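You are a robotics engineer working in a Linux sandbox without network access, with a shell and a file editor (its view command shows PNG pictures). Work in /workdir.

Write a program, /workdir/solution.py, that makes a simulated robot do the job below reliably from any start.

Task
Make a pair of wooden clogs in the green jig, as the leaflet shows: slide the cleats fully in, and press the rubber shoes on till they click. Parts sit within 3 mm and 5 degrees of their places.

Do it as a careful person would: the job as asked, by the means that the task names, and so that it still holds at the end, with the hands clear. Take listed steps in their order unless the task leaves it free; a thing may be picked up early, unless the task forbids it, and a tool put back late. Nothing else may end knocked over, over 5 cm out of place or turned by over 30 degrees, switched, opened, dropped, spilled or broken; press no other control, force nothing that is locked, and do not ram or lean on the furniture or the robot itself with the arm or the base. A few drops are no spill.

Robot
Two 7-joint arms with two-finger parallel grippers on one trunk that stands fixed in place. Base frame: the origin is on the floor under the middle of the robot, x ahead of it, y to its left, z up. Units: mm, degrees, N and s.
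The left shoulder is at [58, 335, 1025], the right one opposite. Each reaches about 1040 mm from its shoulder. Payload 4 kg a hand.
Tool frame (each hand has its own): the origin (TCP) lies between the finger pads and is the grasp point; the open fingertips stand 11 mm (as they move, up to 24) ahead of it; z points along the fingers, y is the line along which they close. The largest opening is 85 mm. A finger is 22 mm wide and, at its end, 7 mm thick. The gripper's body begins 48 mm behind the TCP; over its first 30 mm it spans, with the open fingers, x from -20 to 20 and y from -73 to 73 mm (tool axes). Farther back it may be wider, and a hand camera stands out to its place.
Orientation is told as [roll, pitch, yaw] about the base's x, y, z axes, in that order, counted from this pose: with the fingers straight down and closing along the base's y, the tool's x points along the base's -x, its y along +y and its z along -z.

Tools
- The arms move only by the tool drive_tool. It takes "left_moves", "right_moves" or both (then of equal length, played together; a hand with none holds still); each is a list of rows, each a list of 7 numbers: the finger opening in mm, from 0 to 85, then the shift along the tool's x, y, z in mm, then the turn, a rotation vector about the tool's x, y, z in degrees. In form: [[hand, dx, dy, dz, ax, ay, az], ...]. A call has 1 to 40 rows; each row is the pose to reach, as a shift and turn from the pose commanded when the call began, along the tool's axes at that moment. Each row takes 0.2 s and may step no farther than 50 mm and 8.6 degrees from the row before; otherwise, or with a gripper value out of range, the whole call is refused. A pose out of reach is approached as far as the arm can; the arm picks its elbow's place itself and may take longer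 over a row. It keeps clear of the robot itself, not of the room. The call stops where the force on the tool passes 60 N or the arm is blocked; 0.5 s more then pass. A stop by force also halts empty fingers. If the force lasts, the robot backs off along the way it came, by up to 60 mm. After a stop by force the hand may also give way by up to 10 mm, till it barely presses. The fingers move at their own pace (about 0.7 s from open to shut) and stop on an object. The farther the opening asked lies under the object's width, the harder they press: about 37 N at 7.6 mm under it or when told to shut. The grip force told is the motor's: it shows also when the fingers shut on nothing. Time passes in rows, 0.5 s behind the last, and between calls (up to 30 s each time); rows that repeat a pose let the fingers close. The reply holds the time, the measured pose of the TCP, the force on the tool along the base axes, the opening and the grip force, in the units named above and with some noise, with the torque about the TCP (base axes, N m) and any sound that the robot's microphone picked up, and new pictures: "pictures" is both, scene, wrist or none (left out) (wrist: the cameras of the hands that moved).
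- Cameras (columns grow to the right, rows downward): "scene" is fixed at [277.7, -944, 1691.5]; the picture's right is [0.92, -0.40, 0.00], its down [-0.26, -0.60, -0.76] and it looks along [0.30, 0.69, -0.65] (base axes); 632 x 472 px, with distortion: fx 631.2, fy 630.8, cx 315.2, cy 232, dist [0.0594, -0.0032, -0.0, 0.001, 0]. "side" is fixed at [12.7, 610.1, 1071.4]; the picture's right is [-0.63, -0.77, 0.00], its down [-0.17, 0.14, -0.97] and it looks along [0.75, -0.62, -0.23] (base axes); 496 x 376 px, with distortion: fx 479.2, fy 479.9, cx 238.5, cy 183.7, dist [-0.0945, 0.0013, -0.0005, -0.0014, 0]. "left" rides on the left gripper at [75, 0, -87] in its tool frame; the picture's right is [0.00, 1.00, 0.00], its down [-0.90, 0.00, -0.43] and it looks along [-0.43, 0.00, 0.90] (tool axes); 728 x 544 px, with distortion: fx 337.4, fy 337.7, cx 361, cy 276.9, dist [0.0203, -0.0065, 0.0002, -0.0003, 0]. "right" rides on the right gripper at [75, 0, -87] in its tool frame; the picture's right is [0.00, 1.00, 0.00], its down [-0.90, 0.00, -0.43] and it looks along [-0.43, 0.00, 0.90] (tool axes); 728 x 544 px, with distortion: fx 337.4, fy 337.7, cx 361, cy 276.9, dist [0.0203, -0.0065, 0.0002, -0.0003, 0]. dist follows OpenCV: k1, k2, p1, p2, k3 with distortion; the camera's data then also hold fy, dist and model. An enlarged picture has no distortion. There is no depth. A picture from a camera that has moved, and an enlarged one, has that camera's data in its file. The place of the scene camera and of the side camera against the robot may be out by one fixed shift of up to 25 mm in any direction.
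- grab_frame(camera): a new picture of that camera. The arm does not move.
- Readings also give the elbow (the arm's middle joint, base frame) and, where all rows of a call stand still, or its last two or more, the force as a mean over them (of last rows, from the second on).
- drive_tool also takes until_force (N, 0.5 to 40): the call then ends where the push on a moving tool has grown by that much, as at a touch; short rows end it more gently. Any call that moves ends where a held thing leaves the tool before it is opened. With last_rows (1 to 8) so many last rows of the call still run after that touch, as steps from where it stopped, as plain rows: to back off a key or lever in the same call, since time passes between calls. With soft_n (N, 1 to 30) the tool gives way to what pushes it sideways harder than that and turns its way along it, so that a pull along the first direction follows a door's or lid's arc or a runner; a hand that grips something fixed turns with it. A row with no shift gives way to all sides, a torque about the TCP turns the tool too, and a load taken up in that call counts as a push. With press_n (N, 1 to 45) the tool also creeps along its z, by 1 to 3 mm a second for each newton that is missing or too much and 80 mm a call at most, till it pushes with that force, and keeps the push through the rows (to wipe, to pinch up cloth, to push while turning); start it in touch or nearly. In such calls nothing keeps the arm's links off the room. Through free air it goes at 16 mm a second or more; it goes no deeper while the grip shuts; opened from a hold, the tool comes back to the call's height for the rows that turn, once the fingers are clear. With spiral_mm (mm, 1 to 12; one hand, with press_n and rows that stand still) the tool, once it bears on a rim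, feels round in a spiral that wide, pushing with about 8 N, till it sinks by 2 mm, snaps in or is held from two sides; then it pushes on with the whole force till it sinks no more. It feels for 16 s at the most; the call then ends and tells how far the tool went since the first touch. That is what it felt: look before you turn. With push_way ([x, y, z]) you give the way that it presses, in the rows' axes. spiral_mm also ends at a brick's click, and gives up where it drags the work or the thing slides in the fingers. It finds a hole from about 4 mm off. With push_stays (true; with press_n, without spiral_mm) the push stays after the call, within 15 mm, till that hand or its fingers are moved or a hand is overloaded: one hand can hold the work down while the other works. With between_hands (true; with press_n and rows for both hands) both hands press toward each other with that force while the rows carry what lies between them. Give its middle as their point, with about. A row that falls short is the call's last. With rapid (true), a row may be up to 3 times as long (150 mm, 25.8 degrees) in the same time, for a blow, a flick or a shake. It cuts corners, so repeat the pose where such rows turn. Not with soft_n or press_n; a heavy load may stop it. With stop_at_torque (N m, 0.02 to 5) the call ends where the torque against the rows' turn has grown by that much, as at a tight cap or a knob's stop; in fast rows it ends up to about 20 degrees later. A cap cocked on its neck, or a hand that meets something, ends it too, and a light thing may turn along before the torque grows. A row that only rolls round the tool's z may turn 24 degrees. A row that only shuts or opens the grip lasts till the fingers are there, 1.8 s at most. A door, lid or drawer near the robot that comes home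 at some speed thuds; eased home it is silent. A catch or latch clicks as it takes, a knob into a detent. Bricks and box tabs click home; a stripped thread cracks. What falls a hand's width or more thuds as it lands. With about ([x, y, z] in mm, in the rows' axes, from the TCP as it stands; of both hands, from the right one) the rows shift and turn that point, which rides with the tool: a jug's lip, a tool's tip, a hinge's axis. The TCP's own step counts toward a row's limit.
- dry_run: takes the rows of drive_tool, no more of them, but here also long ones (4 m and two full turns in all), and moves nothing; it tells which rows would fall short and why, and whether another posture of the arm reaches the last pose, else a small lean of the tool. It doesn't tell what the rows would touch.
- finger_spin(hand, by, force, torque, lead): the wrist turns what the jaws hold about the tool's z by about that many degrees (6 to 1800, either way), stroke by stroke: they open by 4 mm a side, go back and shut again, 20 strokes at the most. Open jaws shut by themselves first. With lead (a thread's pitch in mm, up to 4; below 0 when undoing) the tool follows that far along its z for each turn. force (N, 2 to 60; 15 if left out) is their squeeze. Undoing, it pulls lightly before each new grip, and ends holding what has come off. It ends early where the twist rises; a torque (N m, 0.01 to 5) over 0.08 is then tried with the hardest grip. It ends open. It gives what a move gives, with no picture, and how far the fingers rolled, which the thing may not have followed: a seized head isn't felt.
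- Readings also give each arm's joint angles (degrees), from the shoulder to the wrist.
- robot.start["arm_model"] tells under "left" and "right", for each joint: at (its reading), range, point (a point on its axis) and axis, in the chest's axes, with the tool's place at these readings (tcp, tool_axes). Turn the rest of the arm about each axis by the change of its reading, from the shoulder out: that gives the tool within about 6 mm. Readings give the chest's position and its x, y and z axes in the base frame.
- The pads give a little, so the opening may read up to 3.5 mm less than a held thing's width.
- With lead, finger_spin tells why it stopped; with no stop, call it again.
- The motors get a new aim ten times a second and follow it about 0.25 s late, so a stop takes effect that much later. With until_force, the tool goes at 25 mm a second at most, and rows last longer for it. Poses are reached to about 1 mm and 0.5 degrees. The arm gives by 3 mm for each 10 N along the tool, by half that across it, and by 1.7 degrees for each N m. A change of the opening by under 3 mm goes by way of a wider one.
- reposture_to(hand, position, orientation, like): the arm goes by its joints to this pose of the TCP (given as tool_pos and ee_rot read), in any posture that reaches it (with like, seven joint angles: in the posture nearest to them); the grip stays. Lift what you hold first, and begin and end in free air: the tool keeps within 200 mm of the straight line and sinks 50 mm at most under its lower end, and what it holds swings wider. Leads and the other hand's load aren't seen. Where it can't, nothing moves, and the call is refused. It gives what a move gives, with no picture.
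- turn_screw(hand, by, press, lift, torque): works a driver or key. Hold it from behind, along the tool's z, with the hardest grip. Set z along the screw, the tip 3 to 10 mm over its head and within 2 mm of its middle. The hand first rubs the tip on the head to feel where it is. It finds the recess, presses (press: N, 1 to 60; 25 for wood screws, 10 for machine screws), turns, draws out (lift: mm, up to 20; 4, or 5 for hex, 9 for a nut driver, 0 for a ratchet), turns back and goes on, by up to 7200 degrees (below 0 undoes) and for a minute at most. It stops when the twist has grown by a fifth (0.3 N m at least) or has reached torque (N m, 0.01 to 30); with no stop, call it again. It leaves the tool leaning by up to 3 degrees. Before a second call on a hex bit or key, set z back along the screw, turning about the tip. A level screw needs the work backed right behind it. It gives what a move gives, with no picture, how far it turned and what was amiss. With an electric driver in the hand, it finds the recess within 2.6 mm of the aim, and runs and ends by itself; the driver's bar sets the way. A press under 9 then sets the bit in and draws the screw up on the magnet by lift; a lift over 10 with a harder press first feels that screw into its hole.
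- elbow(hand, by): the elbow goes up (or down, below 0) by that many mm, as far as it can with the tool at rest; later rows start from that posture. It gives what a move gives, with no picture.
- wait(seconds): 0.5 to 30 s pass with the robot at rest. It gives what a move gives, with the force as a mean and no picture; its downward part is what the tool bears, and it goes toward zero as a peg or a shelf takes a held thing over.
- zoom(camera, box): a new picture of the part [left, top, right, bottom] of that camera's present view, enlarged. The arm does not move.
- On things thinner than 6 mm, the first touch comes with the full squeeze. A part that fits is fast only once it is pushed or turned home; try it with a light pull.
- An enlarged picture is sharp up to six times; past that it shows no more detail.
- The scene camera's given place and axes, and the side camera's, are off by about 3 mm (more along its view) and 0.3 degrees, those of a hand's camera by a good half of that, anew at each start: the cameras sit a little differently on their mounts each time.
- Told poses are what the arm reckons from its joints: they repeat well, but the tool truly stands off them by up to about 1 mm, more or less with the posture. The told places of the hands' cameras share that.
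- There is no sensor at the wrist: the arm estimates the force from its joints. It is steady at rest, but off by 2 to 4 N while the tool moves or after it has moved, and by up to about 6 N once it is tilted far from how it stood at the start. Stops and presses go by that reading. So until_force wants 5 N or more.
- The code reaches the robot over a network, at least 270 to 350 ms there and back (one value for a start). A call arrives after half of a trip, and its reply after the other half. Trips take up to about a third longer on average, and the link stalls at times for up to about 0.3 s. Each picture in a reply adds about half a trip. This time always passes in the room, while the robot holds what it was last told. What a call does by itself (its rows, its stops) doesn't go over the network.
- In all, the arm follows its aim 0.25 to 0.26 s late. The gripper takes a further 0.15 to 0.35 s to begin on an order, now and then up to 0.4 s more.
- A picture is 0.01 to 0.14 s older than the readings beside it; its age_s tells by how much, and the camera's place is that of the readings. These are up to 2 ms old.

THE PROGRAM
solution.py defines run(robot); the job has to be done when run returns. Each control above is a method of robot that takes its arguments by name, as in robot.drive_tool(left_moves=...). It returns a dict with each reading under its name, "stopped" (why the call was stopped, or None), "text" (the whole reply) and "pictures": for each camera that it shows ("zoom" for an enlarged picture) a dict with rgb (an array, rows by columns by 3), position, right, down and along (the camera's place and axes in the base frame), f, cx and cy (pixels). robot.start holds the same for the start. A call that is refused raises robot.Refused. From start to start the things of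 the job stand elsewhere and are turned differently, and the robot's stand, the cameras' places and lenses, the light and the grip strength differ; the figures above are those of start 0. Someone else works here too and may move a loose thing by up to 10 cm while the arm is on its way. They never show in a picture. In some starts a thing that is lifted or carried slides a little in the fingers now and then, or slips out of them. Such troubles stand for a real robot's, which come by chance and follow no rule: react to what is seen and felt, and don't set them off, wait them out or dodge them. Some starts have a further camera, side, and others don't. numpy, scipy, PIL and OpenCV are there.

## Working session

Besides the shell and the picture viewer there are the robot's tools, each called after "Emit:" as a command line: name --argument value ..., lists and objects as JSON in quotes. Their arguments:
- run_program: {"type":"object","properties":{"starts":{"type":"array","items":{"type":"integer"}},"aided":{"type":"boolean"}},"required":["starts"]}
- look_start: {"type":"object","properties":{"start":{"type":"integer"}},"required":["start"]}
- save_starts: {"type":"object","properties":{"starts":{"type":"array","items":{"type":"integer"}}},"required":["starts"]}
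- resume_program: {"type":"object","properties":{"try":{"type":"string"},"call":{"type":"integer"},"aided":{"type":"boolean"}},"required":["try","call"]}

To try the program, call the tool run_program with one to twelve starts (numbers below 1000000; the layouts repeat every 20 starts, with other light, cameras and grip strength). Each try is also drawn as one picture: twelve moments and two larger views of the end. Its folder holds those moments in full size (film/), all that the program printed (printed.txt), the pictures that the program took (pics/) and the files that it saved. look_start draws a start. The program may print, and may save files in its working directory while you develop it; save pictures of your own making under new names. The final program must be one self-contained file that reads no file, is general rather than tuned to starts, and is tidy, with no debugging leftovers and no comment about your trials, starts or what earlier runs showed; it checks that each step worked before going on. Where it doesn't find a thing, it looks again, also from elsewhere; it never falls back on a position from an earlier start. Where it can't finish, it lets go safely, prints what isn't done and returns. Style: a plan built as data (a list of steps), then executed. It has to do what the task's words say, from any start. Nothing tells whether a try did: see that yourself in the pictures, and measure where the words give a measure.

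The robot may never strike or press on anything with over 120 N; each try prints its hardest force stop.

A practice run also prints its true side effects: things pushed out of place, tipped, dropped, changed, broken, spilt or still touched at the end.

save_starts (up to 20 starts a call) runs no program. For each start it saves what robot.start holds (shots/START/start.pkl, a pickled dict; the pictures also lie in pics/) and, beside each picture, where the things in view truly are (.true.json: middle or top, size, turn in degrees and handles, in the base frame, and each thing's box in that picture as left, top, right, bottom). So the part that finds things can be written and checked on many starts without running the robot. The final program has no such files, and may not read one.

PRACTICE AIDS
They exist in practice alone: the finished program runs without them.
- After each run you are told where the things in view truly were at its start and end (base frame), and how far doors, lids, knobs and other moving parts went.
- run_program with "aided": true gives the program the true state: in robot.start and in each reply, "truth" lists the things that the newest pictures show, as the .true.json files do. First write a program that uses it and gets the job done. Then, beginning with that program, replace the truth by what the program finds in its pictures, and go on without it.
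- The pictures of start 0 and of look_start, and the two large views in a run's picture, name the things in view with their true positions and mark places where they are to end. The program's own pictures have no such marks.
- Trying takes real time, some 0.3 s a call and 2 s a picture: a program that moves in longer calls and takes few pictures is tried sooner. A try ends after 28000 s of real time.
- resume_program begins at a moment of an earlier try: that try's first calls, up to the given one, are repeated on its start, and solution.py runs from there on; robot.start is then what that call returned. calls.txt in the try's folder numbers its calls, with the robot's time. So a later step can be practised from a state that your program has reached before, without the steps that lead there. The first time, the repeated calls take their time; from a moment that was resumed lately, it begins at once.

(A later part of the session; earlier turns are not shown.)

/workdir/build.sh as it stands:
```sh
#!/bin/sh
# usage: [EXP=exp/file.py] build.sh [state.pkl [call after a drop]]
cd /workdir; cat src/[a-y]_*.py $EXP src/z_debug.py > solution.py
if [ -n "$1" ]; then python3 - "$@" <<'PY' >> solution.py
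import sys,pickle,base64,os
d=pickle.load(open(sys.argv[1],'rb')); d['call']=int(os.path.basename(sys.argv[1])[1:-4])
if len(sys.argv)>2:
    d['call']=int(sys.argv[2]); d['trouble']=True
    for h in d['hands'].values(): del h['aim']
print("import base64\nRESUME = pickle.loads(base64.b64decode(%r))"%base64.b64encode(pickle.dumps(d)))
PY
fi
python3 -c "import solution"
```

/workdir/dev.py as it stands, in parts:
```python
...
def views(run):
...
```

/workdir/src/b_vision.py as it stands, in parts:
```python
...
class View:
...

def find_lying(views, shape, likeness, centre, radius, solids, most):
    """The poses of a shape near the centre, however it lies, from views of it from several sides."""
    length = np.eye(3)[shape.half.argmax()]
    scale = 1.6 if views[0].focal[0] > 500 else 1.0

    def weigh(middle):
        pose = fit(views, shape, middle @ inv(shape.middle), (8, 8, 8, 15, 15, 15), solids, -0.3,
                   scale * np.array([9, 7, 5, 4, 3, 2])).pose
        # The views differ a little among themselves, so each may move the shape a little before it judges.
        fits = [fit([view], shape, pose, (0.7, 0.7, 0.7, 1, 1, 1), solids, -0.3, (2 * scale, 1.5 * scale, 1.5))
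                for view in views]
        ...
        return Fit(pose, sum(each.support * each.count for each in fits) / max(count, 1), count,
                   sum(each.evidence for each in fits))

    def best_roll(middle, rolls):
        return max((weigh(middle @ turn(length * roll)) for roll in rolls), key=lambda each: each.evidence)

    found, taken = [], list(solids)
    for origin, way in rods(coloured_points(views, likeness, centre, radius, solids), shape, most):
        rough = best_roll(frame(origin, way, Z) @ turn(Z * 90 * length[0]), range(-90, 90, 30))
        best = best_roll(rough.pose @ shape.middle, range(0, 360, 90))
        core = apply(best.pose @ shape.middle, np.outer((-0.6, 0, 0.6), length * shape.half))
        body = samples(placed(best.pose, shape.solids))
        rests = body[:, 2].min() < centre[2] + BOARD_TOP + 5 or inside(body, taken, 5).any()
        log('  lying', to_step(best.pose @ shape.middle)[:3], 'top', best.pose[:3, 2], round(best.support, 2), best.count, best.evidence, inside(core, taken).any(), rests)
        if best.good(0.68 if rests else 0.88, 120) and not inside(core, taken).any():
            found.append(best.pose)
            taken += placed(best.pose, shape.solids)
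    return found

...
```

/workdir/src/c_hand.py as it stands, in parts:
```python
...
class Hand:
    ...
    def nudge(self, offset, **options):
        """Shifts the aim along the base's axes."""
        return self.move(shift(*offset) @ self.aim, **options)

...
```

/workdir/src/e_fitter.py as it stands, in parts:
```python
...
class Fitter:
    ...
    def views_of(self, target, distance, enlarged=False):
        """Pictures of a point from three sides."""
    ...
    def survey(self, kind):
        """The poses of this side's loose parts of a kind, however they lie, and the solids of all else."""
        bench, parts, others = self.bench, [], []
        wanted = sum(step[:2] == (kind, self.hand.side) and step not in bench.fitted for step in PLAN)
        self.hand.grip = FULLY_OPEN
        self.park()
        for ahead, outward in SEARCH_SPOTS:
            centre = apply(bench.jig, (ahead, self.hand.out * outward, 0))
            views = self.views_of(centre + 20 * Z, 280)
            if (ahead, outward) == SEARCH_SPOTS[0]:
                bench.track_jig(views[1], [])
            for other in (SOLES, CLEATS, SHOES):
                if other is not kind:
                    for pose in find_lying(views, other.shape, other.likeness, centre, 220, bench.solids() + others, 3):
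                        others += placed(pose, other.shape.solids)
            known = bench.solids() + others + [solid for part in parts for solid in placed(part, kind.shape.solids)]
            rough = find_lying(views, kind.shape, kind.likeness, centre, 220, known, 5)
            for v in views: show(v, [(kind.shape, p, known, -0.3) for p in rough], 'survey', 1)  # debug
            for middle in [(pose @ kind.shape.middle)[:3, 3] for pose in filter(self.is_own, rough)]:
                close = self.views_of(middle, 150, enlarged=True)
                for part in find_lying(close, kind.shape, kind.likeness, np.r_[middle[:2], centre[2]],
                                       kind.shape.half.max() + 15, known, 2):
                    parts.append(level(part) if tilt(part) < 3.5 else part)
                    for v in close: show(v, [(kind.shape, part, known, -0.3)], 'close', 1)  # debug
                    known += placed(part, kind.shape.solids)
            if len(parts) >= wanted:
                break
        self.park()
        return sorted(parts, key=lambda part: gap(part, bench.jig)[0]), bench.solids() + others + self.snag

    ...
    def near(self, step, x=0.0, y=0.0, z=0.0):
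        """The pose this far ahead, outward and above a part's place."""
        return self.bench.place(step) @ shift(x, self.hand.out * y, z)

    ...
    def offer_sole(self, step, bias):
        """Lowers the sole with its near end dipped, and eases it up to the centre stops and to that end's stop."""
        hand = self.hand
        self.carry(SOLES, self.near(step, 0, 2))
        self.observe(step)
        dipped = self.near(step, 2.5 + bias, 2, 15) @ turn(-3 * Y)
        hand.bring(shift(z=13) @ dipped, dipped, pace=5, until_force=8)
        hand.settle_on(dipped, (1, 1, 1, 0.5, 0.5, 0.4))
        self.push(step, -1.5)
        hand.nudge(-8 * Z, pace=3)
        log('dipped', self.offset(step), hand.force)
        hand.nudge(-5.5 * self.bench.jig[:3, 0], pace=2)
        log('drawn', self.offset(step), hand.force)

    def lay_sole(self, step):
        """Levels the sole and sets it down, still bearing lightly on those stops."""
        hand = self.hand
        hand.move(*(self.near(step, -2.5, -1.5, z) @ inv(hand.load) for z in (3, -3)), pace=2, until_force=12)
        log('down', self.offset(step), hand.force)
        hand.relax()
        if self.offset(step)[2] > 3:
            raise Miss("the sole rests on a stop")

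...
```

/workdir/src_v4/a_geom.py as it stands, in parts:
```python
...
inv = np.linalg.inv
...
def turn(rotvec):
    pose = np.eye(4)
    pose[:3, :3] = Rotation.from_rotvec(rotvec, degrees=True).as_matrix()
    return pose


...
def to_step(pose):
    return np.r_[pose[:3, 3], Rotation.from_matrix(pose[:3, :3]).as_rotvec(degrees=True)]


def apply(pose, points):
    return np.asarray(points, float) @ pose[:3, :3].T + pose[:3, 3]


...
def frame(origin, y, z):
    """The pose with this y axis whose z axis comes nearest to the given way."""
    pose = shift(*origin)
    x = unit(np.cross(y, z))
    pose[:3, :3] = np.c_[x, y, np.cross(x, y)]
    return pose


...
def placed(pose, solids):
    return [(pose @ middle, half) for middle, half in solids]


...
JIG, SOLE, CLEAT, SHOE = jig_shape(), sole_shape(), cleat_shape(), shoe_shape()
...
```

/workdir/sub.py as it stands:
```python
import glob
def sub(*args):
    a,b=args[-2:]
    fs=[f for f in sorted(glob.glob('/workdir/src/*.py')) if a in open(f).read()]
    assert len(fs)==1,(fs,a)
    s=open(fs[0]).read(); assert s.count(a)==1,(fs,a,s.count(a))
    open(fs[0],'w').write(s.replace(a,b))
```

Emit:
run_program --starts '[5034,5035,5036,5037,5038,5039,5040,5041,5042,5043,5044,5045]'

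```text
start 5034: the program ran to its end; ended at 668 s after 272 calls; force stops 0; side effects: none; picture: runs/038_start5034/film.png
truly, at the start (base frame, mm): clog sole middle [669.0, 320.0, 757.0], turned -94.0 degrees; dovetailed cleat middle [567.0, 219.0, 765.0], turned -94.0 degrees; dovetailed cleat middle [629.0, 214.0, 765.0], turned -94.0 degrees; clog sole middle [713.0, -409.0, 757.0], turned -94.0 degrees; dovetailed cleat middle [626.0, -295.0, 765.0], turned -94.0 degrees; dovetailed cleat middle [688.0, -299.0, 765.0], turned -94.0 degrees; rubber shoe middle [692.0, 210.0, 755.0], turned -94.0 degrees; rubber shoe middle [755.0, 206.0, 755.0], turned -94.0 degrees; rubber shoe middle [751.0, -304.0, 755.0], turned -94.0 degrees; rubber shoe middle [814.0, -308.0, 755.0], turned -94.0 degrees; parts board middle [665.0, 262.0, 744.0], turned -94.0 degrees
truly, at the end (base frame, mm): clog sole middle [705.0, 27.0, 772.0], turned -90.0 degrees; dovetailed cleat middle [660.0, 27.0, 790.0], turned -90.0 degrees; dovetailed cleat middle [751.0, 27.0, 790.0], turned -90.0 degrees; clog sole middle [707.0, -68.0, 772.0], turned -90.0 degrees; dovetailed cleat middle [753.0, -68.0, 790.0], turned -90.0 degrees; dovetailed cleat middle [661.0, -67.0, 790.0], turned -90.0 degrees; rubber shoe middle [660.0, 27.0, 805.0], turned -90.0 degrees; rubber shoe middle [751.0, 27.0, 805.0], turned -90.0 degrees; rubber shoe middle [661.0, -67.0, 805.0], turned -90.0 degrees; rubber shoe middle [753.0, -68.0, 805.0], turned -90.0 degrees; parts board middle [665.0, 262.0, 744.0], turned -94.0 degrees; parts board middle [717.0, -351.0, 744.0], turned -94.0 degrees; clog jig middle [706.0, -20.0, 763.0], turned -90.0 degrees
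right sole: the part slipped out of the fingers
right sole: no sole is in sight that the hand can take
right sole: the fingers met something on their way to the sole
Both clogs are finished.

start 5035: the program ran to its end; ended at 436 s after 221 calls; force stops 0; side effects: none; picture: runs/038_start5035/film.png
truly, at the start (base frame, mm): clog sole middle [682.0, 330.0, 757.0], turned -84.0 degrees; dovetailed cleat middle [600.0, 212.0, 765.0], turned -84.0 degrees; dovetailed cleat middle [662.0, 219.0, 765.0], turned -84.0 degrees; clog sole middle [701.0, -385.0, 757.0], turned -108.0 degrees; dovetailed cleat middle [645.0, -252.0, 765.0], turned -108.0 degrees; dovetailed cleat middle [704.0, -272.0, 765.0], turned -108.0 degrees; rubber shoe middle [725.0, 226.0, 755.0], turned -84.0 degrees; rubber shoe middle [787.0, 233.0, 755.0], turned -84.0 degrees; rubber shoe middle [764.0, -292.0, 755.0], turned -108.0 degrees; rubber shoe middle [824.0, -312.0, 755.0], turned -108.0 degrees; parts board middle [688.0, 273.0, 744.0], turned -84.0 degrees; clog jig middle [707.0, -20.0, 763.0], turned -90.0 degrees
truly, at the end (base frame, mm): clog sole middle [707.0, 27.0, 772.0], turned -90.0 degrees; dovetailed cleat middle [661.0, 28.0, 790.0], turned -90.0 degrees; dovetailed cleat middle [753.0, 27.0, 790.0], turned -89.0 degrees; clog sole middle [707.0, -67.0, 772.0], turned -90.0 degrees; dovetailed cleat middle [753.0, -67.0, 790.0], turned -90.0 degrees; dovetailed cleat middle [661.0, -67.0, 790.0], turned -90.0 degrees; rubber shoe middle [661.0, 28.0, 805.0], turned -90.0 degrees; rubber shoe middle [753.0, 27.0, 805.0], turned -89.0 degrees; rubber shoe middle [753.0, -67.0, 805.0], turned -90.0 degrees; rubber shoe middle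 [661.0, -67.0, 805.0], turned -90.0 degrees; parts board middle [688.0, 273.0, 744.0], turned -84.0 degrees; parts board middle [719.0, -330.0, 744.0], turned -108.0 degrees; clog jig middle [706.0, -20.0, 763.0], turned -90.0 degrees
Both clogs are finished.

start 5036: the program ran to its end; ended at 542 s after 259 calls; force stops 0; side effects: none; picture: runs/038_start5036/film.png
truly, at the start (base frame, mm): clog sole middle [713.0, 305.0, 757.0], turned -87.0 degrees; dovetailed cleat middle [622.0, 193.0, 765.0], turned -87.0 degrees; dovetailed cleat middle [685.0, 195.0, 765.0], turned -87.0 degrees; clog sole middle [694.0, -339.0, 757.0], turned -87.0 degrees; dovetailed cleat middle [594.0, -237.0, 765.0], turned -87.0 degrees; dovetailed cleat middle [656.0, -233.0, 765.0], turned -87.0 degrees; rubber shoe middle [748.0, 198.0, 755.0], turned -87.0 degrees; rubber shoe middle [811.0, 201.0, 755.0], turned -87.0 degrees; rubber shoe middle [719.0, -230.0, 755.0], turned -87.0 degrees; rubber shoe middle [782.0, -226.0, 755.0], turned -87.0 degrees; parts board middle [691.0, -281.0, 744.0], turned -87.0 degrees; parts board middle [715.0, 247.0, 744.0], turned -87.0 degrees; clog jig middle [707.0, -20.0, 763.0], turned -90.0 degrees
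truly, at the end (base frame, mm): clog sole middle [706.0, 27.0, 772.0], turned -90.0 degrees; dovetailed cleat middle [752.0, 27.0, 790.0], turned -90.0 degrees; dovetailed cleat middle [660.0, 27.0, 790.0], turned -90.0 degrees; clog sole middle [706.0, -67.0, 772.0], turned -90.0 degrees; dovetailed cleat middle [752.0, -67.0, 790.0], turned -90.0 degrees; dovetailed cleat middle [660.0, -67.0, 790.0], turned -90.0 degrees; rubber shoe middle [752.0, 27.0, 805.0], turned -90.0 degrees; rubber shoe middle [660.0, 27.0, 805.0], turned -90.0 degrees; rubber shoe middle [752.0, -67.0, 805.0], turned -90.0 degrees; rubber shoe middle [660.0, -67.0, 805.0], turned -90.0 degrees; parts board middle [691.0, -281.0, 744.0], turned -87.0 degrees; parts board middle [715.0, 247.0, 744.0], turned -87.0 degrees; clog jig middle [706.0, -20.0, 763.0], turned -90.0 degrees
right near shoe: the part slipped out of the fingers
Both clogs are finished.

start 5037: the program ran to its end; ended at 442 s after 226 calls; force stops 0; side effects: none; picture: runs/038_start5037/film.png
truly, at the start (base frame, mm): clog sole middle [719.0, 299.0, 757.0], turned -91.0 degrees; dovetailed cleat middle [622.0, 194.0, 765.0], turned -91.0 degrees; dovetailed cleat middle [685.0, 192.0, 765.0], turned -91.0 degrees; clog sole middle [691.0, -364.0, 757.0], turned -83.0 degrees; dovetailed cleat middle [583.0, -269.0, 765.0], turned -83.0 degrees; dovetailed cleat middle [646.0, -261.0, 765.0], turned -83.0 degrees; rubber shoe middle [748.0, 191.0, 755.0], turned -91.0 degrees; rubber shoe middle [811.0, 189.0, 755.0], turned -91.0 degrees; rubber shoe middle [708.0, -253.0, 755.0], turned -83.0 degrees; rubber shoe middle [771.0, -245.0, 755.0], turned -83.0 degrees; parts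 board middle [684.0, -306.0, 744.0], turned -83.0 degrees; clog jig middle [707.0, -20.0, 763.0], turned -90.0 degrees
truly, at the end (base frame, mm): clog sole middle [706.0, 27.0, 772.0], turned -90.0 degrees; dovetailed cleat middle [752.0, 27.0, 790.0], turned -90.0 degrees; dovetailed cleat middle [660.0, 27.0, 790.0], turned -90.0 degrees; clog sole middle [707.0, -67.0, 772.0], turned -90.0 degrees; dovetailed cleat middle [752.0, -67.0, 790.0], turned -90.0 degrees; dovetailed cleat middle [661.0, -67.0, 790.0], turned -90.0 degrees; rubber shoe middle [752.0, 27.0, 805.0], turned -90.0 degrees; rubber shoe middle [660.0, 27.0, 805.0], turned -90.0 degrees; rubber shoe middle [752.0, -67.0, 805.0], turned -90.0 degrees; rubber shoe middle [661.0, -67.0, 805.0], turned -90.0 degrees; parts board middle [684.0, -306.0, 744.0], turned -83.0 degrees; parts board middle [718.0, 241.0, 744.0], turned -91.0 degrees; clog jig middle [707.0, -20.0, 763.0], turned -90.0 degrees
Both clogs are finished.

start 5038: the program ran to its end; ended at 561 s after 253 calls; force stops 0; side effects: none; picture: runs/038_start5038/film.png
truly, at the start (base frame, mm): clog sole middle [675.0, 308.0, 757.0], turned -85.0 degrees; dovetailed cleat middle [590.0, 192.0, 765.0], turned -85.0 degrees; dovetailed cleat middle [653.0, 198.0, 765.0], turned -85.0 degrees; clog sole middle [696.0, -396.0, 757.0], turned -90.0 degrees; dovetailed cleat middle [601.0, -288.0, 765.0], turned -90.0 degrees; dovetailed cleat middle [664.0, -288.0, 765.0], turned -90.0 degrees; rubber shoe middle [716.0, 204.0, 755.0], turned -85.0 degrees; rubber shoe middle [778.0, 209.0, 755.0], turned -85.0 degrees; rubber shoe middle [727.0, -287.0, 755.0], turned -90.0 degrees; rubber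 shoe middle [790.0, -287.0, 755.0], turned -90.0 degrees; parts board middle [680.0, 250.0, 744.0], turned -85.0 degrees; clog jig middle [707.0, -20.0, 763.0], turned -90.0 degrees
truly, at the end (base frame, mm): clog sole middle [706.0, 27.0, 772.0], turned -90.0 degrees; dovetailed cleat middle [661.0, 27.0, 790.0], turned -90.0 degrees; dovetailed cleat middle [753.0, 27.0, 790.0], turned -90.0 degrees; clog sole middle [706.0, -68.0, 772.0], turned -90.0 degrees; dovetailed cleat middle [752.0, -67.0, 790.0], turned -90.0 degrees; dovetailed cleat middle [660.0, -67.0, 790.0], turned -90.0 degrees; rubber shoe middle [753.0, 27.0, 805.0], turned -90.0 degrees; rubber shoe middle [661.0, 27.0, 805.0], turned -90.0 degrees; rubber shoe middle [660.0, -67.0, 805.0], turned -90.0 degrees; rubber shoe middle [752.0, -67.0, 805.0], turned -90.0 degrees; parts board middle [680.0, 250.0, 744.0], turned -85.0 degrees; parts board middle [696.0, -338.0, 744.0], turned -90.0 degrees; clog jig middle [707.0, -20.0, 763.0], turned -90.0 degrees
right far shoe: no shoe stands ready on the board
right far shoe: the part slipped out of the fingers
Both clogs are finished.

start 5039: the program ran to its end; ended at 506 s after 234 calls; force stops 0; side effects: none; picture: runs/038_start5039/film.png
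truly, at the start (base frame, mm): clog sole middle [735.0, 302.0, 757.0], turned -96.0 degrees; dovetailed cleat middle [629.0, 204.0, 765.0], turned -96.0 degrees; dovetailed cleat middle [692.0, 198.0, 765.0], turned -96.0 degrees; clog sole middle [692.0, -381.0, 757.0], turned -96.0 degrees; dovetailed cleat middle [609.0, -264.0, 765.0], turned -96.0 degrees; dovetailed cleat middle [672.0, -271.0, 765.0], turned -96.0 degrees; rubber shoe middle [754.0, 191.0, 755.0], turned -96.0 degrees; rubber shoe middle [817.0, 185.0, 755.0], turned -96.0 degrees; rubber shoe middle [734.0, -277.0, 755.0], turned -96.0 degrees; rubber shoe middle [797.0, -284.0, 755.0], turned -96.0 degrees; parts board middle [729.0, 244.0, 744.0], turned -96.0 degrees; clog jig middle [707.0, -20.0, 763.0], turned -90.0 degrees
truly, at the end (base frame, mm): clog sole middle [707.0, 27.0, 772.0], turned -90.0 degrees; dovetailed cleat middle [753.0, 27.0, 790.0], turned -90.0 degrees; dovetailed cleat middle [661.0, 27.0, 790.0], turned -90.0 degrees; clog sole middle [707.0, -67.0, 772.0], turned -90.0 degrees; dovetailed cleat middle [753.0, -67.0, 790.0], turned -90.0 degrees; dovetailed cleat middle [661.0, -67.0, 790.0], turned -90.0 degrees; rubber shoe middle [661.0, 27.0, 805.0], turned -90.0 degrees; rubber shoe middle [753.0, 27.0, 805.0], turned -90.0 degrees; rubber shoe middle [661.0, -67.0, 805.0], turned -90.0 degrees; rubber shoe middle [753.0, -67.0, 805.0], turned -90.0 degrees; parts board middle [698.0, -324.0, 744.0], turned -96.0 degrees; parts board middle [729.0, 244.0, 744.0], turned -96.0 degrees; clog jig middle [707.0, -20.0, 763.0], turned -90.0 degrees
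left sole: the part slipped out of the fingers
Both clogs are finished.

start 5040: the program ran to its end; ended at 459 s after 214 calls; force stops 0; side effects: none; picture: runs/038_start5040/film.png
truly, at the start (base frame, mm): clog sole middle [737.0, 325.0, 757.0], turned -87.0 degrees; dovetailed cleat middle [648.0, 212.0, 765.0], turned -87.0 degrees; dovetailed cleat middle [711.0, 215.0, 765.0], turned -87.0 degrees; clog sole middle [710.0, -370.0, 757.0], turned -83.0 degrees; dovetailed cleat middle [603.0, -274.0, 765.0], turned -83.0 degrees; dovetailed cleat middle [665.0, -266.0, 765.0], turned -83.0 degrees; rubber shoe middle [774.0, 219.0, 755.0], turned -87.0 degrees; rubber shoe middle [837.0, 222.0, 755.0], turned -87.0 degrees; rubber shoe middle [728.0, -259.0, 755.0], turned -83.0 degrees; rubber shoe middle [790.0, -252.0, 755.0], turned -83.0 degrees
truly, at the end (base frame, mm): clog sole middle [707.0, 27.0, 772.0], turned -90.0 degrees; dovetailed cleat middle [753.0, 28.0, 790.0], turned -90.0 degrees; dovetailed cleat middle [661.0, 27.0, 790.0], turned -90.0 degrees; clog sole middle [707.0, -67.0, 772.0], turned -90.0 degrees; dovetailed cleat middle [753.0, -67.0, 790.0], turned -90.0 degrees; dovetailed cleat middle [661.0, -67.0, 790.0], turned -90.0 degrees; rubber shoe middle [661.0, 27.0, 805.0], turned -90.0 degrees; rubber shoe middle [753.0, 28.0, 805.0], turned -90.0 degrees; rubber shoe middle [753.0, -67.0, 805.0], turned -90.0 degrees; rubber shoe middle [661.0, -67.0, 805.0], turned -90.0 degrees; parts board middle [703.0, -312.0, 744.0], turned -83.0 degrees; parts board middle [740.0, 267.0, 744.0], turned -87.0 degrees; clog jig middle [707.0, -20.0, 763.0], turned -90.0 degrees
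Both clogs are finished.

start 5041: the program ran to its end; ended at 825 s after 330 calls; force stops 0; side effects: none; picture: runs/038_start5041/film.png
truly, at the start (base frame, mm): clog sole middle [669.0, 331.0, 757.0], turned -82.0 degrees; dovetailed cleat middle [589.0, 211.0, 765.0], turned -82.0 degrees; dovetailed cleat middle [652.0, 219.0, 765.0], turned -82.0 degrees; clog sole middle [718.0, -389.0, 757.0], turned -71.0 degrees; dovetailed cleat middle [593.0, -318.0, 765.0], turned -71.0 degrees; dovetailed cleat middle [652.0, -298.0, 765.0], turned -71.0 degrees; rubber shoe middle [714.0, 228.0, 755.0], turned -82.0 degrees; rubber shoe middle [777.0, 236.0, 755.0], turned -82.0 degrees; rubber shoe middle [712.0, -277.0, 755.0], turned -71.0 degrees; rubber shoe middle [771.0, -256.0, 755.0], turned -71.0 degrees; parts board middle [699.0, -334.0, 744.0], turned -71.0 degrees; clog jig middle [707.0, -20.0, 763.0], turned -90.0 degrees; parts board middle [677.0, 273.0, 744.0], turned -82.0 degrees
truly, at the end (base frame, mm): clog sole middle [706.0, 27.0, 772.0], turned -90.0 degrees; dovetailed cleat middle [660.0, 27.0, 790.0], turned -90.0 degrees; dovetailed cleat middle [752.0, 27.0, 790.0], turned -90.0 degrees; clog sole middle [706.0, -67.0, 772.0], turned -90.0 degrees; dovetailed cleat middle [660.0, -67.0, 790.0], turned -90.0 degrees; dovetailed cleat middle [752.0, -67.0, 790.0], turned 90.0 degrees; rubber shoe middle [660.0, 27.0, 805.0], turned -90.0 degrees; rubber shoe middle [752.0, 27.0, 805.0], turned -90.0 degrees; rubber shoe middle [752.0, -67.0, 805.0], turned -90.0 degrees; rubber shoe middle [660.0, -67.0, 805.0], turned -90.0 degrees; parts board middle [677.0, 273.0, 744.0], turned -82.0 degrees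; parts board middle [699.0, -334.0, 744.0], turned -71.0 degrees; clog jig middle [706.0, -20.0, 763.0], turned -90.0 degrees
right sole: the part slipped out of the fingers
right near cleat: the part slipped out of the fingers
right near shoe: the part slipped out of the fingers
Both clogs are finished.

start 5042: the program ran to its end; ended at 427 s after 217 calls; force stops 0; side effects: none; picture: runs/038_start5042/film.png
truly, at the start (base frame, mm): clog sole middle [749.0, 331.0, 757.0], turned -89.0 degrees; dovetailed cleat middle [655.0, 222.0, 765.0], turned -89.0 degrees; dovetailed cleat middle [718.0, 222.0, 765.0], turned -89.0 degrees; clog sole middle [696.0, -352.0, 757.0], turned -88.0 degrees; dovetailed cleat middle [596.0, -248.0, 765.0], turned -88.0 degrees; dovetailed cleat middle [659.0, -245.0, 765.0], turned -88.0 degrees; rubber shoe middle [781.0, 223.0, 755.0], turned -89.0 degrees; rubber shoe middle [844.0, 223.0, 755.0], turned -89.0 degrees; rubber shoe middle [722.0, -243.0, 755.0], turned -88.0 degrees; rubber shoe middle [785.0, -240.0, 755.0], turned -88.0 degrees; parts board middle [749.0, 273.0, 744.0], turned -89.0 degrees; clog jig middle [707.0, -20.0, 763.0], turned -90.0 degrees; parts board middle [694.0, -294.0, 744.0], turned -88.0 degrees
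truly, at the end (base frame, mm): clog sole middle [706.0, 27.0, 772.0], turned -90.0 degrees; dovetailed cleat middle [753.0, 27.0, 790.0], turned -90.0 degrees; dovetailed cleat middle [660.0, 27.0, 790.0], turned -90.0 degrees; clog sole middle [706.0, -67.0, 772.0], turned -90.0 degrees; dovetailed cleat middle [660.0, -67.0, 790.0], turned -90.0 degrees; dovetailed cleat middle [752.0, -67.0, 790.0], turned -90.0 degrees; rubber shoe middle [660.0, 27.0, 805.0], turned -90.0 degrees; rubber shoe middle [753.0, 27.0, 805.0], turned -90.0 degrees; rubber shoe middle [660.0, -67.0, 805.0], turned -90.0 degrees; rubber shoe middle [752.0, -67.0, 805.0], turned -90.0 degrees; parts board middle [694.0, -294.0, 744.0], turned -88.0 degrees; parts board middle [749.0, 273.0, 744.0], turned -89.0 degrees; clog jig middle [706.0, -20.0, 763.0], turned -90.0 degrees
Both clogs are finished.

start 5043: the program ran to its end; ended at 447 s after 212 calls; force stops 0; side effects: none; picture: runs/038_start5043/film.png
truly, at the start (base frame, mm): clog sole middle [738.0, 301.0, 757.0], turned -92.0 degrees; dovetailed cleat middle [639.0, 196.0, 765.0], turned -92.0 degrees; dovetailed cleat middle [702.0, 194.0, 765.0], turned -92.0 degrees; clog sole middle [722.0, -355.0, 757.0], turned -98.0 degrees; dovetailed cleat middle [642.0, -235.0, 765.0], turned -98.0 degrees; dovetailed cleat middle [705.0, -243.0, 765.0], turned -98.0 degrees; rubber shoe middle [765.0, 192.0, 755.0], turned -92.0 degrees; rubber shoe middle [828.0, 190.0, 755.0], turned -92.0 degrees; rubber shoe middle [767.0, -252.0, 755.0], turned -98.0 degrees; rubber shoe middle [830.0, -261.0, 755.0], turned -98.0 degrees
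truly, at the end (base frame, mm): clog sole middle [706.0, 27.0, 772.0], turned -90.0 degrees; dovetailed cleat middle [752.0, 27.0, 790.0], turned -90.0 degrees; dovetailed cleat middle [660.0, 27.0, 790.0], turned -90.0 degrees; clog sole middle [706.0, -67.0, 772.0], turned -90.0 degrees; dovetailed cleat middle [752.0, -67.0, 790.0], turned -90.0 degrees; dovetailed cleat middle [660.0, -67.0, 790.0], turned -90.0 degrees; rubber shoe middle [752.0, 27.0, 805.0], turned -90.0 degrees; rubber shoe middle [660.0, 27.0, 805.0], turned -90.0 degrees; rubber shoe middle [752.0, -67.0, 805.0], turned -90.0 degrees; rubber shoe middle [660.0, -67.0, 805.0], turned -90.0 degrees; parts board middle [730.0, -297.0, 744.0], turned -98.0 degrees; parts board middle [736.0, 243.0, 744.0], turned -92.0 degrees; clog jig middle [706.0, -20.0, 763.0], turned -90.0 degrees
Both clogs are finished.

start 5044: the program ran to its end; ended at 472 s after 215 calls; force stops 0; side effects: none; picture: runs/038_start5044/film.png
truly, at the start (base frame, mm): clog sole middle [703.0, 326.0, 757.0], turned -96.0 degrees; dovetailed cleat middle [598.0, 228.0, 765.0], turned -96.0 degrees; dovetailed cleat middle [661.0, 222.0, 765.0], turned -96.0 degrees; clog sole middle [676.0, -395.0, 757.0], turned -109.0 degrees; dovetailed cleat middle [621.0, -261.0, 765.0], turned -109.0 degrees; dovetailed cleat middle [681.0, -282.0, 765.0], turned -109.0 degrees; rubber shoe middle [724.0, 216.0, 755.0], turned -96.0 degrees; rubber shoe middle [787.0, 210.0, 755.0], turned -96.0 degrees; rubber shoe middle [740.0, -303.0, 755.0], turned -109.0 degrees; rubber shoe middle [800.0, -323.0, 755.0], turned -109.0 degrees; parts board middle [695.0, -340.0, 744.0], turned -109.0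 degrees; clog jig middle [707.0, -20.0, 763.0], turned -90.0 degrees
truly, at the end (base frame, mm): clog sole middle [706.0, 27.0, 772.0], turned -90.0 degrees; dovetailed cleat middle [752.0, 27.0, 790.0], turned -90.0 degrees; dovetailed cleat middle [661.0, 27.0, 790.0], turned -90.0 degrees; clog sole middle [707.0, -67.0, 772.0], turned -90.0 degrees; dovetailed cleat middle [753.0, -67.0, 790.0], turned -90.0 degrees; dovetailed cleat middle [661.0, -67.0, 790.0], turned -90.0 degrees; rubber shoe middle [661.0, 27.0, 805.0], turned -90.0 degrees; rubber shoe middle [752.0, 27.0, 805.0], turned -90.0 degrees; rubber shoe middle [753.0, -67.0, 805.0], turned -90.0 degrees; rubber shoe middle [661.0, -67.0, 805.0], turned -90.0 degrees; parts board middle [698.0, 269.0, 744.0], turned -96.0 degrees; parts board middle [695.0, -340.0, 744.0], turned -109.0 degrees; clog jig middle [707.0, -20.0, 763.0], turned -90.0 degrees
Both clogs are finished.

start 5045: the program ran to its end; ended at 538 s after 243 calls; force stops 0; side effects: none; picture: runs/038_start5045/film.png
truly, at the start (base frame, mm): clog sole middle [671.0, 325.0, 757.0], turned -80.0 degrees; dovetailed cleat middle [597.0, 202.0, 765.0], turned -80.0 degrees; dovetailed cleat middle [659.0, 213.0, 765.0], turned -80.0 degrees; clog sole middle [716.0, -357.0, 757.0], turned -82.0 degrees; dovetailed cleat middle [607.0, -263.0, 765.0], turned -82.0 degrees; dovetailed cleat middle [669.0, -254.0, 765.0], turned -82.0 degrees; rubber shoe middle [721.0, 224.0, 755.0], turned -80.0 degrees; rubber shoe middle [783.0, 235.0, 755.0], turned -80.0 degrees; rubber shoe middle [731.0, -245.0, 755.0], turned -82.0 degrees; rubber shoe middle [794.0, -236.0, 755.0], turned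 -82.0 degrees; parts board middle [681.0, 268.0, 744.0], turned -80.0 degrees
truly, at the end (base frame, mm): clog sole middle [706.0, 27.0, 772.0], turned -90.0 degrees; dovetailed cleat middle [660.0, 27.0, 790.0], turned -90.0 degrees; dovetailed cleat middle [752.0, 27.0, 790.0], turned -90.0 degrees; clog sole middle [706.0, -67.0, 772.0], turned -90.0 degrees; dovetailed cleat middle [752.0, -67.0, 790.0], turned -90.0 degrees; dovetailed cleat middle [660.0, -67.0, 790.0], turned -90.0 degrees; rubber shoe middle [660.0, 27.0, 805.0], turned -90.0 degrees; rubber shoe middle [752.0, 27.0, 805.0], turned -90.0 degrees; rubber shoe middle [752.0, -67.0, 805.0], turned -90.0 degrees; rubber shoe middle [660.0, -67.0, 805.0], turned -90.0 degrees; parts board middle [681.0, 268.0, 744.0], turned -80.0 degrees; parts board middle [708.0, -299.0, 744.0], turned -82.0 degrees; clog jig middle [706.0, -20.0, 763.0], turned -90.0 degrees
left near shoe: the part slipped out of the fingers
Both clogs are finished.
```

```bash
cd /workdir; grep -h -A2 "dipped" runs/038*/log.txt | grep -E "drawn|down" | cut -c1-60 | paste - - | head -24; sed -n '/= right sole/,/= left sole/p' runs/038_start5034/log.txt | grep -v -E "detect" | cut -c1-150 | grep -v "False False" | head -70
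```

```text
[79] drawn [ 0.   -0.5   6.59] [ 4.5 -1.7 -2.1]	[80] down [-0.7  -0.37  1.25] [ 0.3 -2.4  4.5]
[98] drawn [ 0.19 -0.05  7.13] [ 6.4  2.4 -2.2]	[99] down [-0.9  -0.39  1.94] [-1.   4.2  6.6]
[27] drawn [-0.52 -0.65  7.79] [ 5.4 -1.6  0.8]	[28] down [-0.77 -0.62  0.98] [ 3.  -1.   3.9]
[46] drawn [-0.4  -0.65  6.97] [ 5.8  1.9 -0.8]	[47] down [-1.2  -1.21  0.83] [1.7 2.2 3.9]
[27] drawn [-0.43 -0.48  6.96] [ 4.3 -1.1 -1. ]	[28] down [-1.25 -1.02  0.78] [ 1.  -4.4  4. ]
[48] drawn [-0.3  -0.51  7.51] [ 3.6  1.7 -0.5]	[49] down [-0.46 -0.65  0.87] [1.7 2.5 4.2]
[27] drawn [-0.77 -0.46  7.41] [ 5.1 -3.2 -2. ]	[28] down [-0.81 -0.49  1.55] [ 1.4 -3.5  3.3]
[48] drawn [-0.26 -0.95  7.48] [ 3.7  1.4 -2. ]	[49] down [-0.57 -0.91  1.18] [2.9 4.5 2.7]
[27] drawn [-0.43 -0.7   7.56] [ 5.3 -1.7  0.8]	[28] down [-0.69 -0.85  0.62] [ 2.  -1.2  6.2]
[46] drawn [-0.48 -0.85  7.46] [ 4.6  1.6 -3. ]	[47] down [-0.98 -0.8   0.89] [2.5 3.1 2.1]
[27] drawn [-0.42 -0.44  7.71] [ 5.2 -1.5  0. ]	[28] down [-0.85 -0.71  0.59] [ 1.2 -3.3  4.9]
[68] drawn [-0.35 -0.76  7.22] [ 4.2  1.3 -1.5]	[69] down [-0.71 -0.66  0.73] [2.4 1.7 4.2]
[27] drawn [-0.38 -0.45  6.88] [ 3.3 -3.4 -0.5]	[28] down [-0.71 -0.57  0.88] [ 0.4 -2.3  4.1]
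[46] drawn [ 0.05 -0.86  7.63] [3.4 0.9 0.2]	[47] down [-0.82 -0.62  1.07] [0.1 2.6 3.6]
[49] drawn [-0.61 -0.62  7.68] [ 3.6 -0.7 -1.3]	[50] down [-1.22 -0.87  0.72] [-0.1 -2.9  2.7]
[68] drawn [ 0.13 -0.67  7.27] [ 6.2 -0.4 -2.4]	[69] down [-0.99 -1.    1.31] [2.6 2.8 4.9]
[27] drawn [-0.47 -0.99  6.83] [ 6.6 -2.  -0.4]	[28] down [-1.27 -0.87  0.71] [ 2.3 -2.   6.4]
[46] drawn [-0.07 -0.6   7.1 ] [ 7.   1.3 -1.6]	[47] down [-0.67 -0.9   0.82] [1.4 1.7 4.2]
[27] drawn [-0.57 -0.52  6.91] [ 4.9 -2.6 -2.3]	[28] down [-1.15 -0.58  0.96] [ 0.5 -4.1  4.2]
[46] drawn [0.27 0.14 7.03] [ 4.1  3.6 -5. ]	[47] down [-0.52  0.09  1.9 ] [-2.   5.1  2.3]
[27] drawn [-0.42 -0.64  6.98] [ 4.5 -3.8 -0.4]	[28] down [-0.84 -0.53  1.14] [ 2.4 -3.6  5.4]
[46] drawn [-0.49 -0.22  7.  ] [ 5.6  1.8 -1.5]	[47] down [-0.93 -0.7   0.85] [1.4 2.4 3.8]
[27] drawn [-0.35 -0.72  7.23] [ 6.5  0.3 -1.1]	[28] down [-0.94 -0.96  0.98] [ 1.7 -1.3  6.2]
[46] drawn [-0.29 -0.62  7.67] [5.5 1.3 0.6]	[47] down [-0.9  -0.76  0.74] [1.8 2.4 6.2]
[14] ===== right sole
[21] take 55.9 55.6 [ 0.45  0.2  -0.51  0.12  0.1  -0.06] lean 15
[22] NOTE ['stopped in row 7 (right hand): the held thing left the tool; the commanded pose is now the measured one']
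[22] TROUBLE the part slipped out of the fingers
[31]   jig [706.16 -19.99 738.03   0.11   0.06   0.01] 0.99 469
[31]   lying [ 687.66 -298.45  762.7 ] top [ 0.02  0.01 -1.  ] 0.92 414 362 False True
[31]   lying [ 624.71 -293.93  763.85] top [-0.   -0.01  1.  ] 0.96 402 376 False True
[31]   lying [ 685.53 -293.42  742.39] top [ 0.01 -0.02  1.  ] 0.61 370 100 False True
[31]   lying [ 813.52 -307.83  753.95] top [ 0.05  0.01 -1.  ] 0.91 468 408 False True
[31]   lying [ 750.28 -303.01  754.7 ] top [-0.08 -0.    1.  ] 0.94 406 370 False True
[31]   lying [ 813.53 -307.83  753.95] top [ 0.05  0.01 -1.  ] 0.91 468 406 True True
[31]   lying [ 712.56 -407.96  756.12] top [0. 0. 1.] 1.0 654 652 False True
[31]   lying [856.19 -64.94 768.67] top [0.9  0.05 0.43] 0.42 161 -33 False True
[31]   lying [ 736.3  -389.95  798.49] top [-0.37 -0.06 -0.93] 0.32 126 -44 False True
[31]   lying [535.22  -1.73 759.39] top [-0.72  0.61  0.33] 0.33 101 -33 False True
[37]   lying [ 702.63 -419.74  799.84] top [ 0.15 -0.7  -0.69] 0.21 116 -80 True True
[38] retrieve [ 712.49 -408.97  781.08    6.61  179.8     1.67] 179 0 floor 747.0
[38] set right 909 holds
[38] set right 405 holds
[38] set right 383 holds
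[38] TROUBLE no sole is in sight that the hand can take
[44]   jig [706.61 -20.19 738.13   0.11   0.05  -0.01] 0.98 469
[44]   lying [ 687.34 -298.8   763.46] top [ 0.02  0.01 -1.  ] 0.93 414 366 False True
[44]   lying [ 624.57 -294.17  764.46] top [-0. -0.  1.] 0.95 402 366 False True
[44]   lying [ 681.31 -298.94  786.61] top [-0.41  0.03  0.91] 0.52 368 50 False True
[44]   lying [ 813.03 -308.    754.42] top [ 0.05  0.   -1.  ] 0.89 468 394 False True
[44]   lying [ 750.   -303.26  755.14] top [ 0.07  0.   -1.  ] 0.88 426 356 False True
[44]   lying [ 813.03 -308.    754.42] top [ 0.05  0.   -1.  ] 0.88 468 388 True True
[44]   lying [ 712.26 -408.15  756.4 ] top [0.01 0.   1.  ] 1.0 654 648 False True
[44]   lying [859.13 -80.79 765.08] top [0.91 0.   0.42] 0.6 169 29 False True
[44]   lying [529.7  -22.63 755.03] top [-1.    0.04 -0.04] 0.31 167 -63 False True
[50]   lying [ 712.76 -408.76  756.71] top [ 0. -0.  1.] 1.0 654 654 False True
[52] retrieve [ 712.75 -408.75  748.71    0.      0.    175.82] 0 1 floor 747.1
[54] TROUBLE the fingers met something on their way to the sole
[61]   jig [706.55 -20.42 738.5    0.01  -0.02  -0.08] 0.98 469
[61]   lying [ 687.63 -298.96  762.79] top [ 0.02  0.01 -1.  ] 0.92 414 378 False True
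[61]   lying [ 624.62 -294.34  762.82] top [ 0.  0. -1.] 0.94 414 380 False True
[61]   lying [ 687.84 -297.29  792.43] top [-0.94 -0.03  0.34] 0.55 325 49 False True
[61]   lying [ 749.92 -303.46  755.38] top [ 0.07 -0.01 -1.  ] 0.92 426 378 False True
[61]   lying [ 813.43 -308.28  754.02] top [ 0.05  0.   -1.  ] 0.9 468 402 False True
[61]   lying [ 813.43 -308.28  754.04] top [ 0.05  0.   -1.  ] 0.9 468 402 True True
[61]   lying [ 693.23 -385.31  756.14] top [0.   0.01 1.  ] 1.0 654 650 False True
[61]   lying [857.6  -70.44 767.62] top [0.91 0.02 0.41] 0.6 146 30 False True
[61]   lying [529.61 -17.47 755.21] top [-1.    0.05 -0.03] 0.3 104 -44 False True
[67]   lying [ 693.24 -385.47  756.63] top [ 0. -0.  1.] 1.0 654 654 False True
[69] retrieve [ 693.23 -385.43  748.63    0.      0.    176.69] 0 1 floor 747.5
[72] take 55.9 55.6 [ 0.46 -0.14 -0.47  0.2  -0.1  -0.01] lean 15
[75]   in hand [ 0.12 -0.02 -0.6  -0.01  0.02 -0.13] 0.86 195
[75]   jig [705.87 -20.25 737.71   0.15   0.    -0.15] 0.72 177
[77] push -1.5 [ 2.83 -0.34 14.36] [ 0.1 -3.  -1.4]
[78] dipped [ 2.53 -0.16  7.46] [-0.1 -2.5  0. ]
[79] drawn [ 0.   -0.5   6.59] [ 4.5 -1.7 -2.1]
[80] down [-0.7  -0.37  1.25] [ 0.3 -2.4  4.5]
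[84]   jig [705.78 -20.05 738.13   0.23   0.14  -0.29] 0.72 253
[84]   measure sole [ -0.33 -47.21  25.39  -0.08  -0.18  -0.  ] 1.0 218
[84] ACCEPT? [-0.33 -0.39  1.39  0.2 ] 1.4
[85] ===== left sole
```

```bash
cd /workdir && for r in 038_start5038 037_start4026; do grep -B3 -A22 "stands ready" runs/$r/log.txt | grep -v lying | cut -c1-260 | head -8; done; grep -B4 -A22 "missed" runs/037_start4030/log.txt | grep -v lying | cut -c1-220 | head -9
```

```text
[163] detect shoe [(791.8, -287.2, 748.6, 0.1, 1.0, 141, True), (792.1, -272.3, 748.0, 0.0, 0.64, 141, False), (792.3, -296.9, 747.6, 0.1, 0.68, 141, False)]
[165] detect shoe [(790.4, -286.8, 749.6, 0.2, 0.95, 141, True), (790.0, -271.9, 748.4, 0.3, 0.66, 141, False)]
[167] detect shoe [(743.9, -336.4, 747.7, -4.8, 0.68, 90, False)]
[167] TROUBLE no shoe stands ready on the board
[174]   jig [707.66 -20.02 739.34  -0.06  -0.27   0.05] 0.98 372
[182] retrieve [ 724.26 -362.99  748.86    0.      0.     -6.44] 0 1 floor 748.3
[185] take 75.6 76.0 [ 0.31 -0.33  0.09 -0.11 -0.1  -0.33] lean 15
[187] NOTE ['heard: thud', 'stopped in row 12 (right hand): the held thing left the tool; the commanded pose is now the measured one']
[159] detect shoe [(745.4, -285.0, 748.6, -12.5, 1.0, 146, True), (748.3, -272.1, 748.4, -12.5, 0.66, 146, False), (744.4, -289.9, 748.2, -12.5, 0.65, 146, False)]
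[161] detect shoe [(745.6, -284.8, 748.3, -12.7, 1.0, 104, True), (748.6, -271.2, 747.7, -12.7, 0.63, 104, False)]
[163] detect shoe []
[163] TROUBLE no shoe stands ready on the board
[170]   jig [706.74 -19.17 739.55   0.07   0.     0.  ] 0.97 361
[178] retrieve [ 658.46 -309.93  749.31    0.      0.    157.23] 0 1 floor 748.6
[181] take 75.6 76.0 [ 0.72 -0.31  0.04 -0.13 -0.1   0.12] lean 15
[184]   in hand [ 0.39  0.11 -1.36  0.06 -0.    0.21] 0.84 141
[164] detect shoe [(724.9, -287.0, 747.8, 4.3, 1.0, 141, True), (723.7, -272.7, 748.1, 4.4, 0.64, 141, False), (723.5, -266.4, 747.4, 4.2, 0.62, 141, False)]
[166] detect shoe [(724.2, -287.3, 748.4, 4.2, 1.0, 104, True), (723.0, -273.6, 746.8, 4.6, 0.67, 104, False)]
[168] detect shoe [(724.1, -287.6, 747.4, 4.2, 0.97, 141, True), (722.6, -274.5, 745.4, 4.2, 0.63, 141, False)]
[170] take 0.0 76.0 [ 4.13 -1.42 -7.74 -0.1   0.4   0.02] lean 15
[170] TROUBLE the fingers missed the shoe
[179]   jig [707.35 -19.36 739.44  -0.01  -0.11  -0.  ] 0.95 366
[187] retrieve [ 648.02 -324.04  749.08    0.      0.     23.86] 0 1 floor 748.4
[190] take 75.6 76.0 [ 0.36 -0.47 -0.6   0.04 -0.   -0.14] lean 15
[193]   in hand [-0.68  0.17 -1.76 -0.    0.01  0.05] 0.88 141
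```

```bash
cd /workdir && python3 - <<'E'
from sub import sub
sub('''def find_lying(views, shape, likeness, centre, radius, solids, most):
    """The poses of a shape near the centre, however it lies, from views of it from several sides."""
''','''def find_lying(views, shape, likeness, centre, radius, solids, most, hints=()):
    """The poses of a shape near the centre, however it lies, from views of it from several sides.
    hints are further guesses at the first of them."""
''')
sub('''        best = best_roll(rough.pose @ shape.middle, range(0, 360, 90))
''','''        best = best_roll([rough.pose, *hints], range(0, 360, 90))
        hints = ()
''')
sub('''        rough = best_roll(frame(origin, way, Z) @ turn(Z * 90 * length[0]), range(-90, 90, 30))
''','''        rough = best_roll([frame(origin, way, Z) @ turn(Z * 90 * length[0]) @ inv(shape.middle)], range(-90, 90, 30))
''')
sub('''    def best_roll(middle, rolls):
        return max((weigh(middle @ turn(length * roll)) for roll in rolls), key=lambda each: each.evidence)
''','''    def best_roll(poses, rolls):
        return max((weigh(pose @ shape.middle @ turn(length * roll)) for pose, roll in product(poses, rolls)),
                   key=lambda each: each.evidence)
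''')
sub('''            for middle in [(pose @ kind.shape.middle)[:3, 3] for pose in filter(self.is_own, rough)]:
                close = self.views_of(middle, 150, enlarged=True)
                for part in find_lying(close, kind.shape, kind.likeness, np.r_[middle[:2], centre[2]],
                                       kind.shape.half.max() + 15, known, 2):
''','''            for pose in filter(self.is_own, rough):
                if len(parts) >= wanted:
                    break
                middle = (pose @ kind.shape.middle)[:3, 3]
                close = self.views_of(middle, 150, enlarged=True)
                for part in find_lying(close, kind.shape, kind.likeness, np.r_[middle[:2], centre[2]],
                                       kind.shape.half.max() + 15, known, wanted - len(parts), [pose]):
''')
sub("hand.nudge(-5.5 * self.bench.jig","hand.nudge(-5 * self.bench.jig")
sub("self.near(step, -2.5, -1.5, z)","self.near(step, -2, -1.5, z)")
E
cat > t21.py <<'E'
from dev import *
vs=views('038_start5034'); W=[vs[k] for k in sorted(vs) if 26<=k<=31]; V=[vs[k] for k in sorted(vs) if 32<=k<=37]
J=V[0].d['jig']; solids=placed(J,JIG.solids)
p=find_lying(W,SOLE,sole_likeness,apply(J,(0,-190,0)),220,solids,5); print([to_step(q) for q in p])
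for h in ([],p[:1]): print([to_step(q) for q in find_lying(V,SOLE,sole_likeness,np.r_[p[0][:2,3],J[2,3]],100,solids,1,h)])
E
python3 t21.py; EXP=exp/e2.py ./build.sh
```

```text
[array([ 712.53, -407.99,  748.11,    0.29,    0.3 ,  175.85])]
[array([ 712.49, -408.97,  781.08,    6.61,  179.8 ,    1.71])]
[array([ 712.59, -408.62,  748.43,   -0.01,   -0.23,  175.83])]
```

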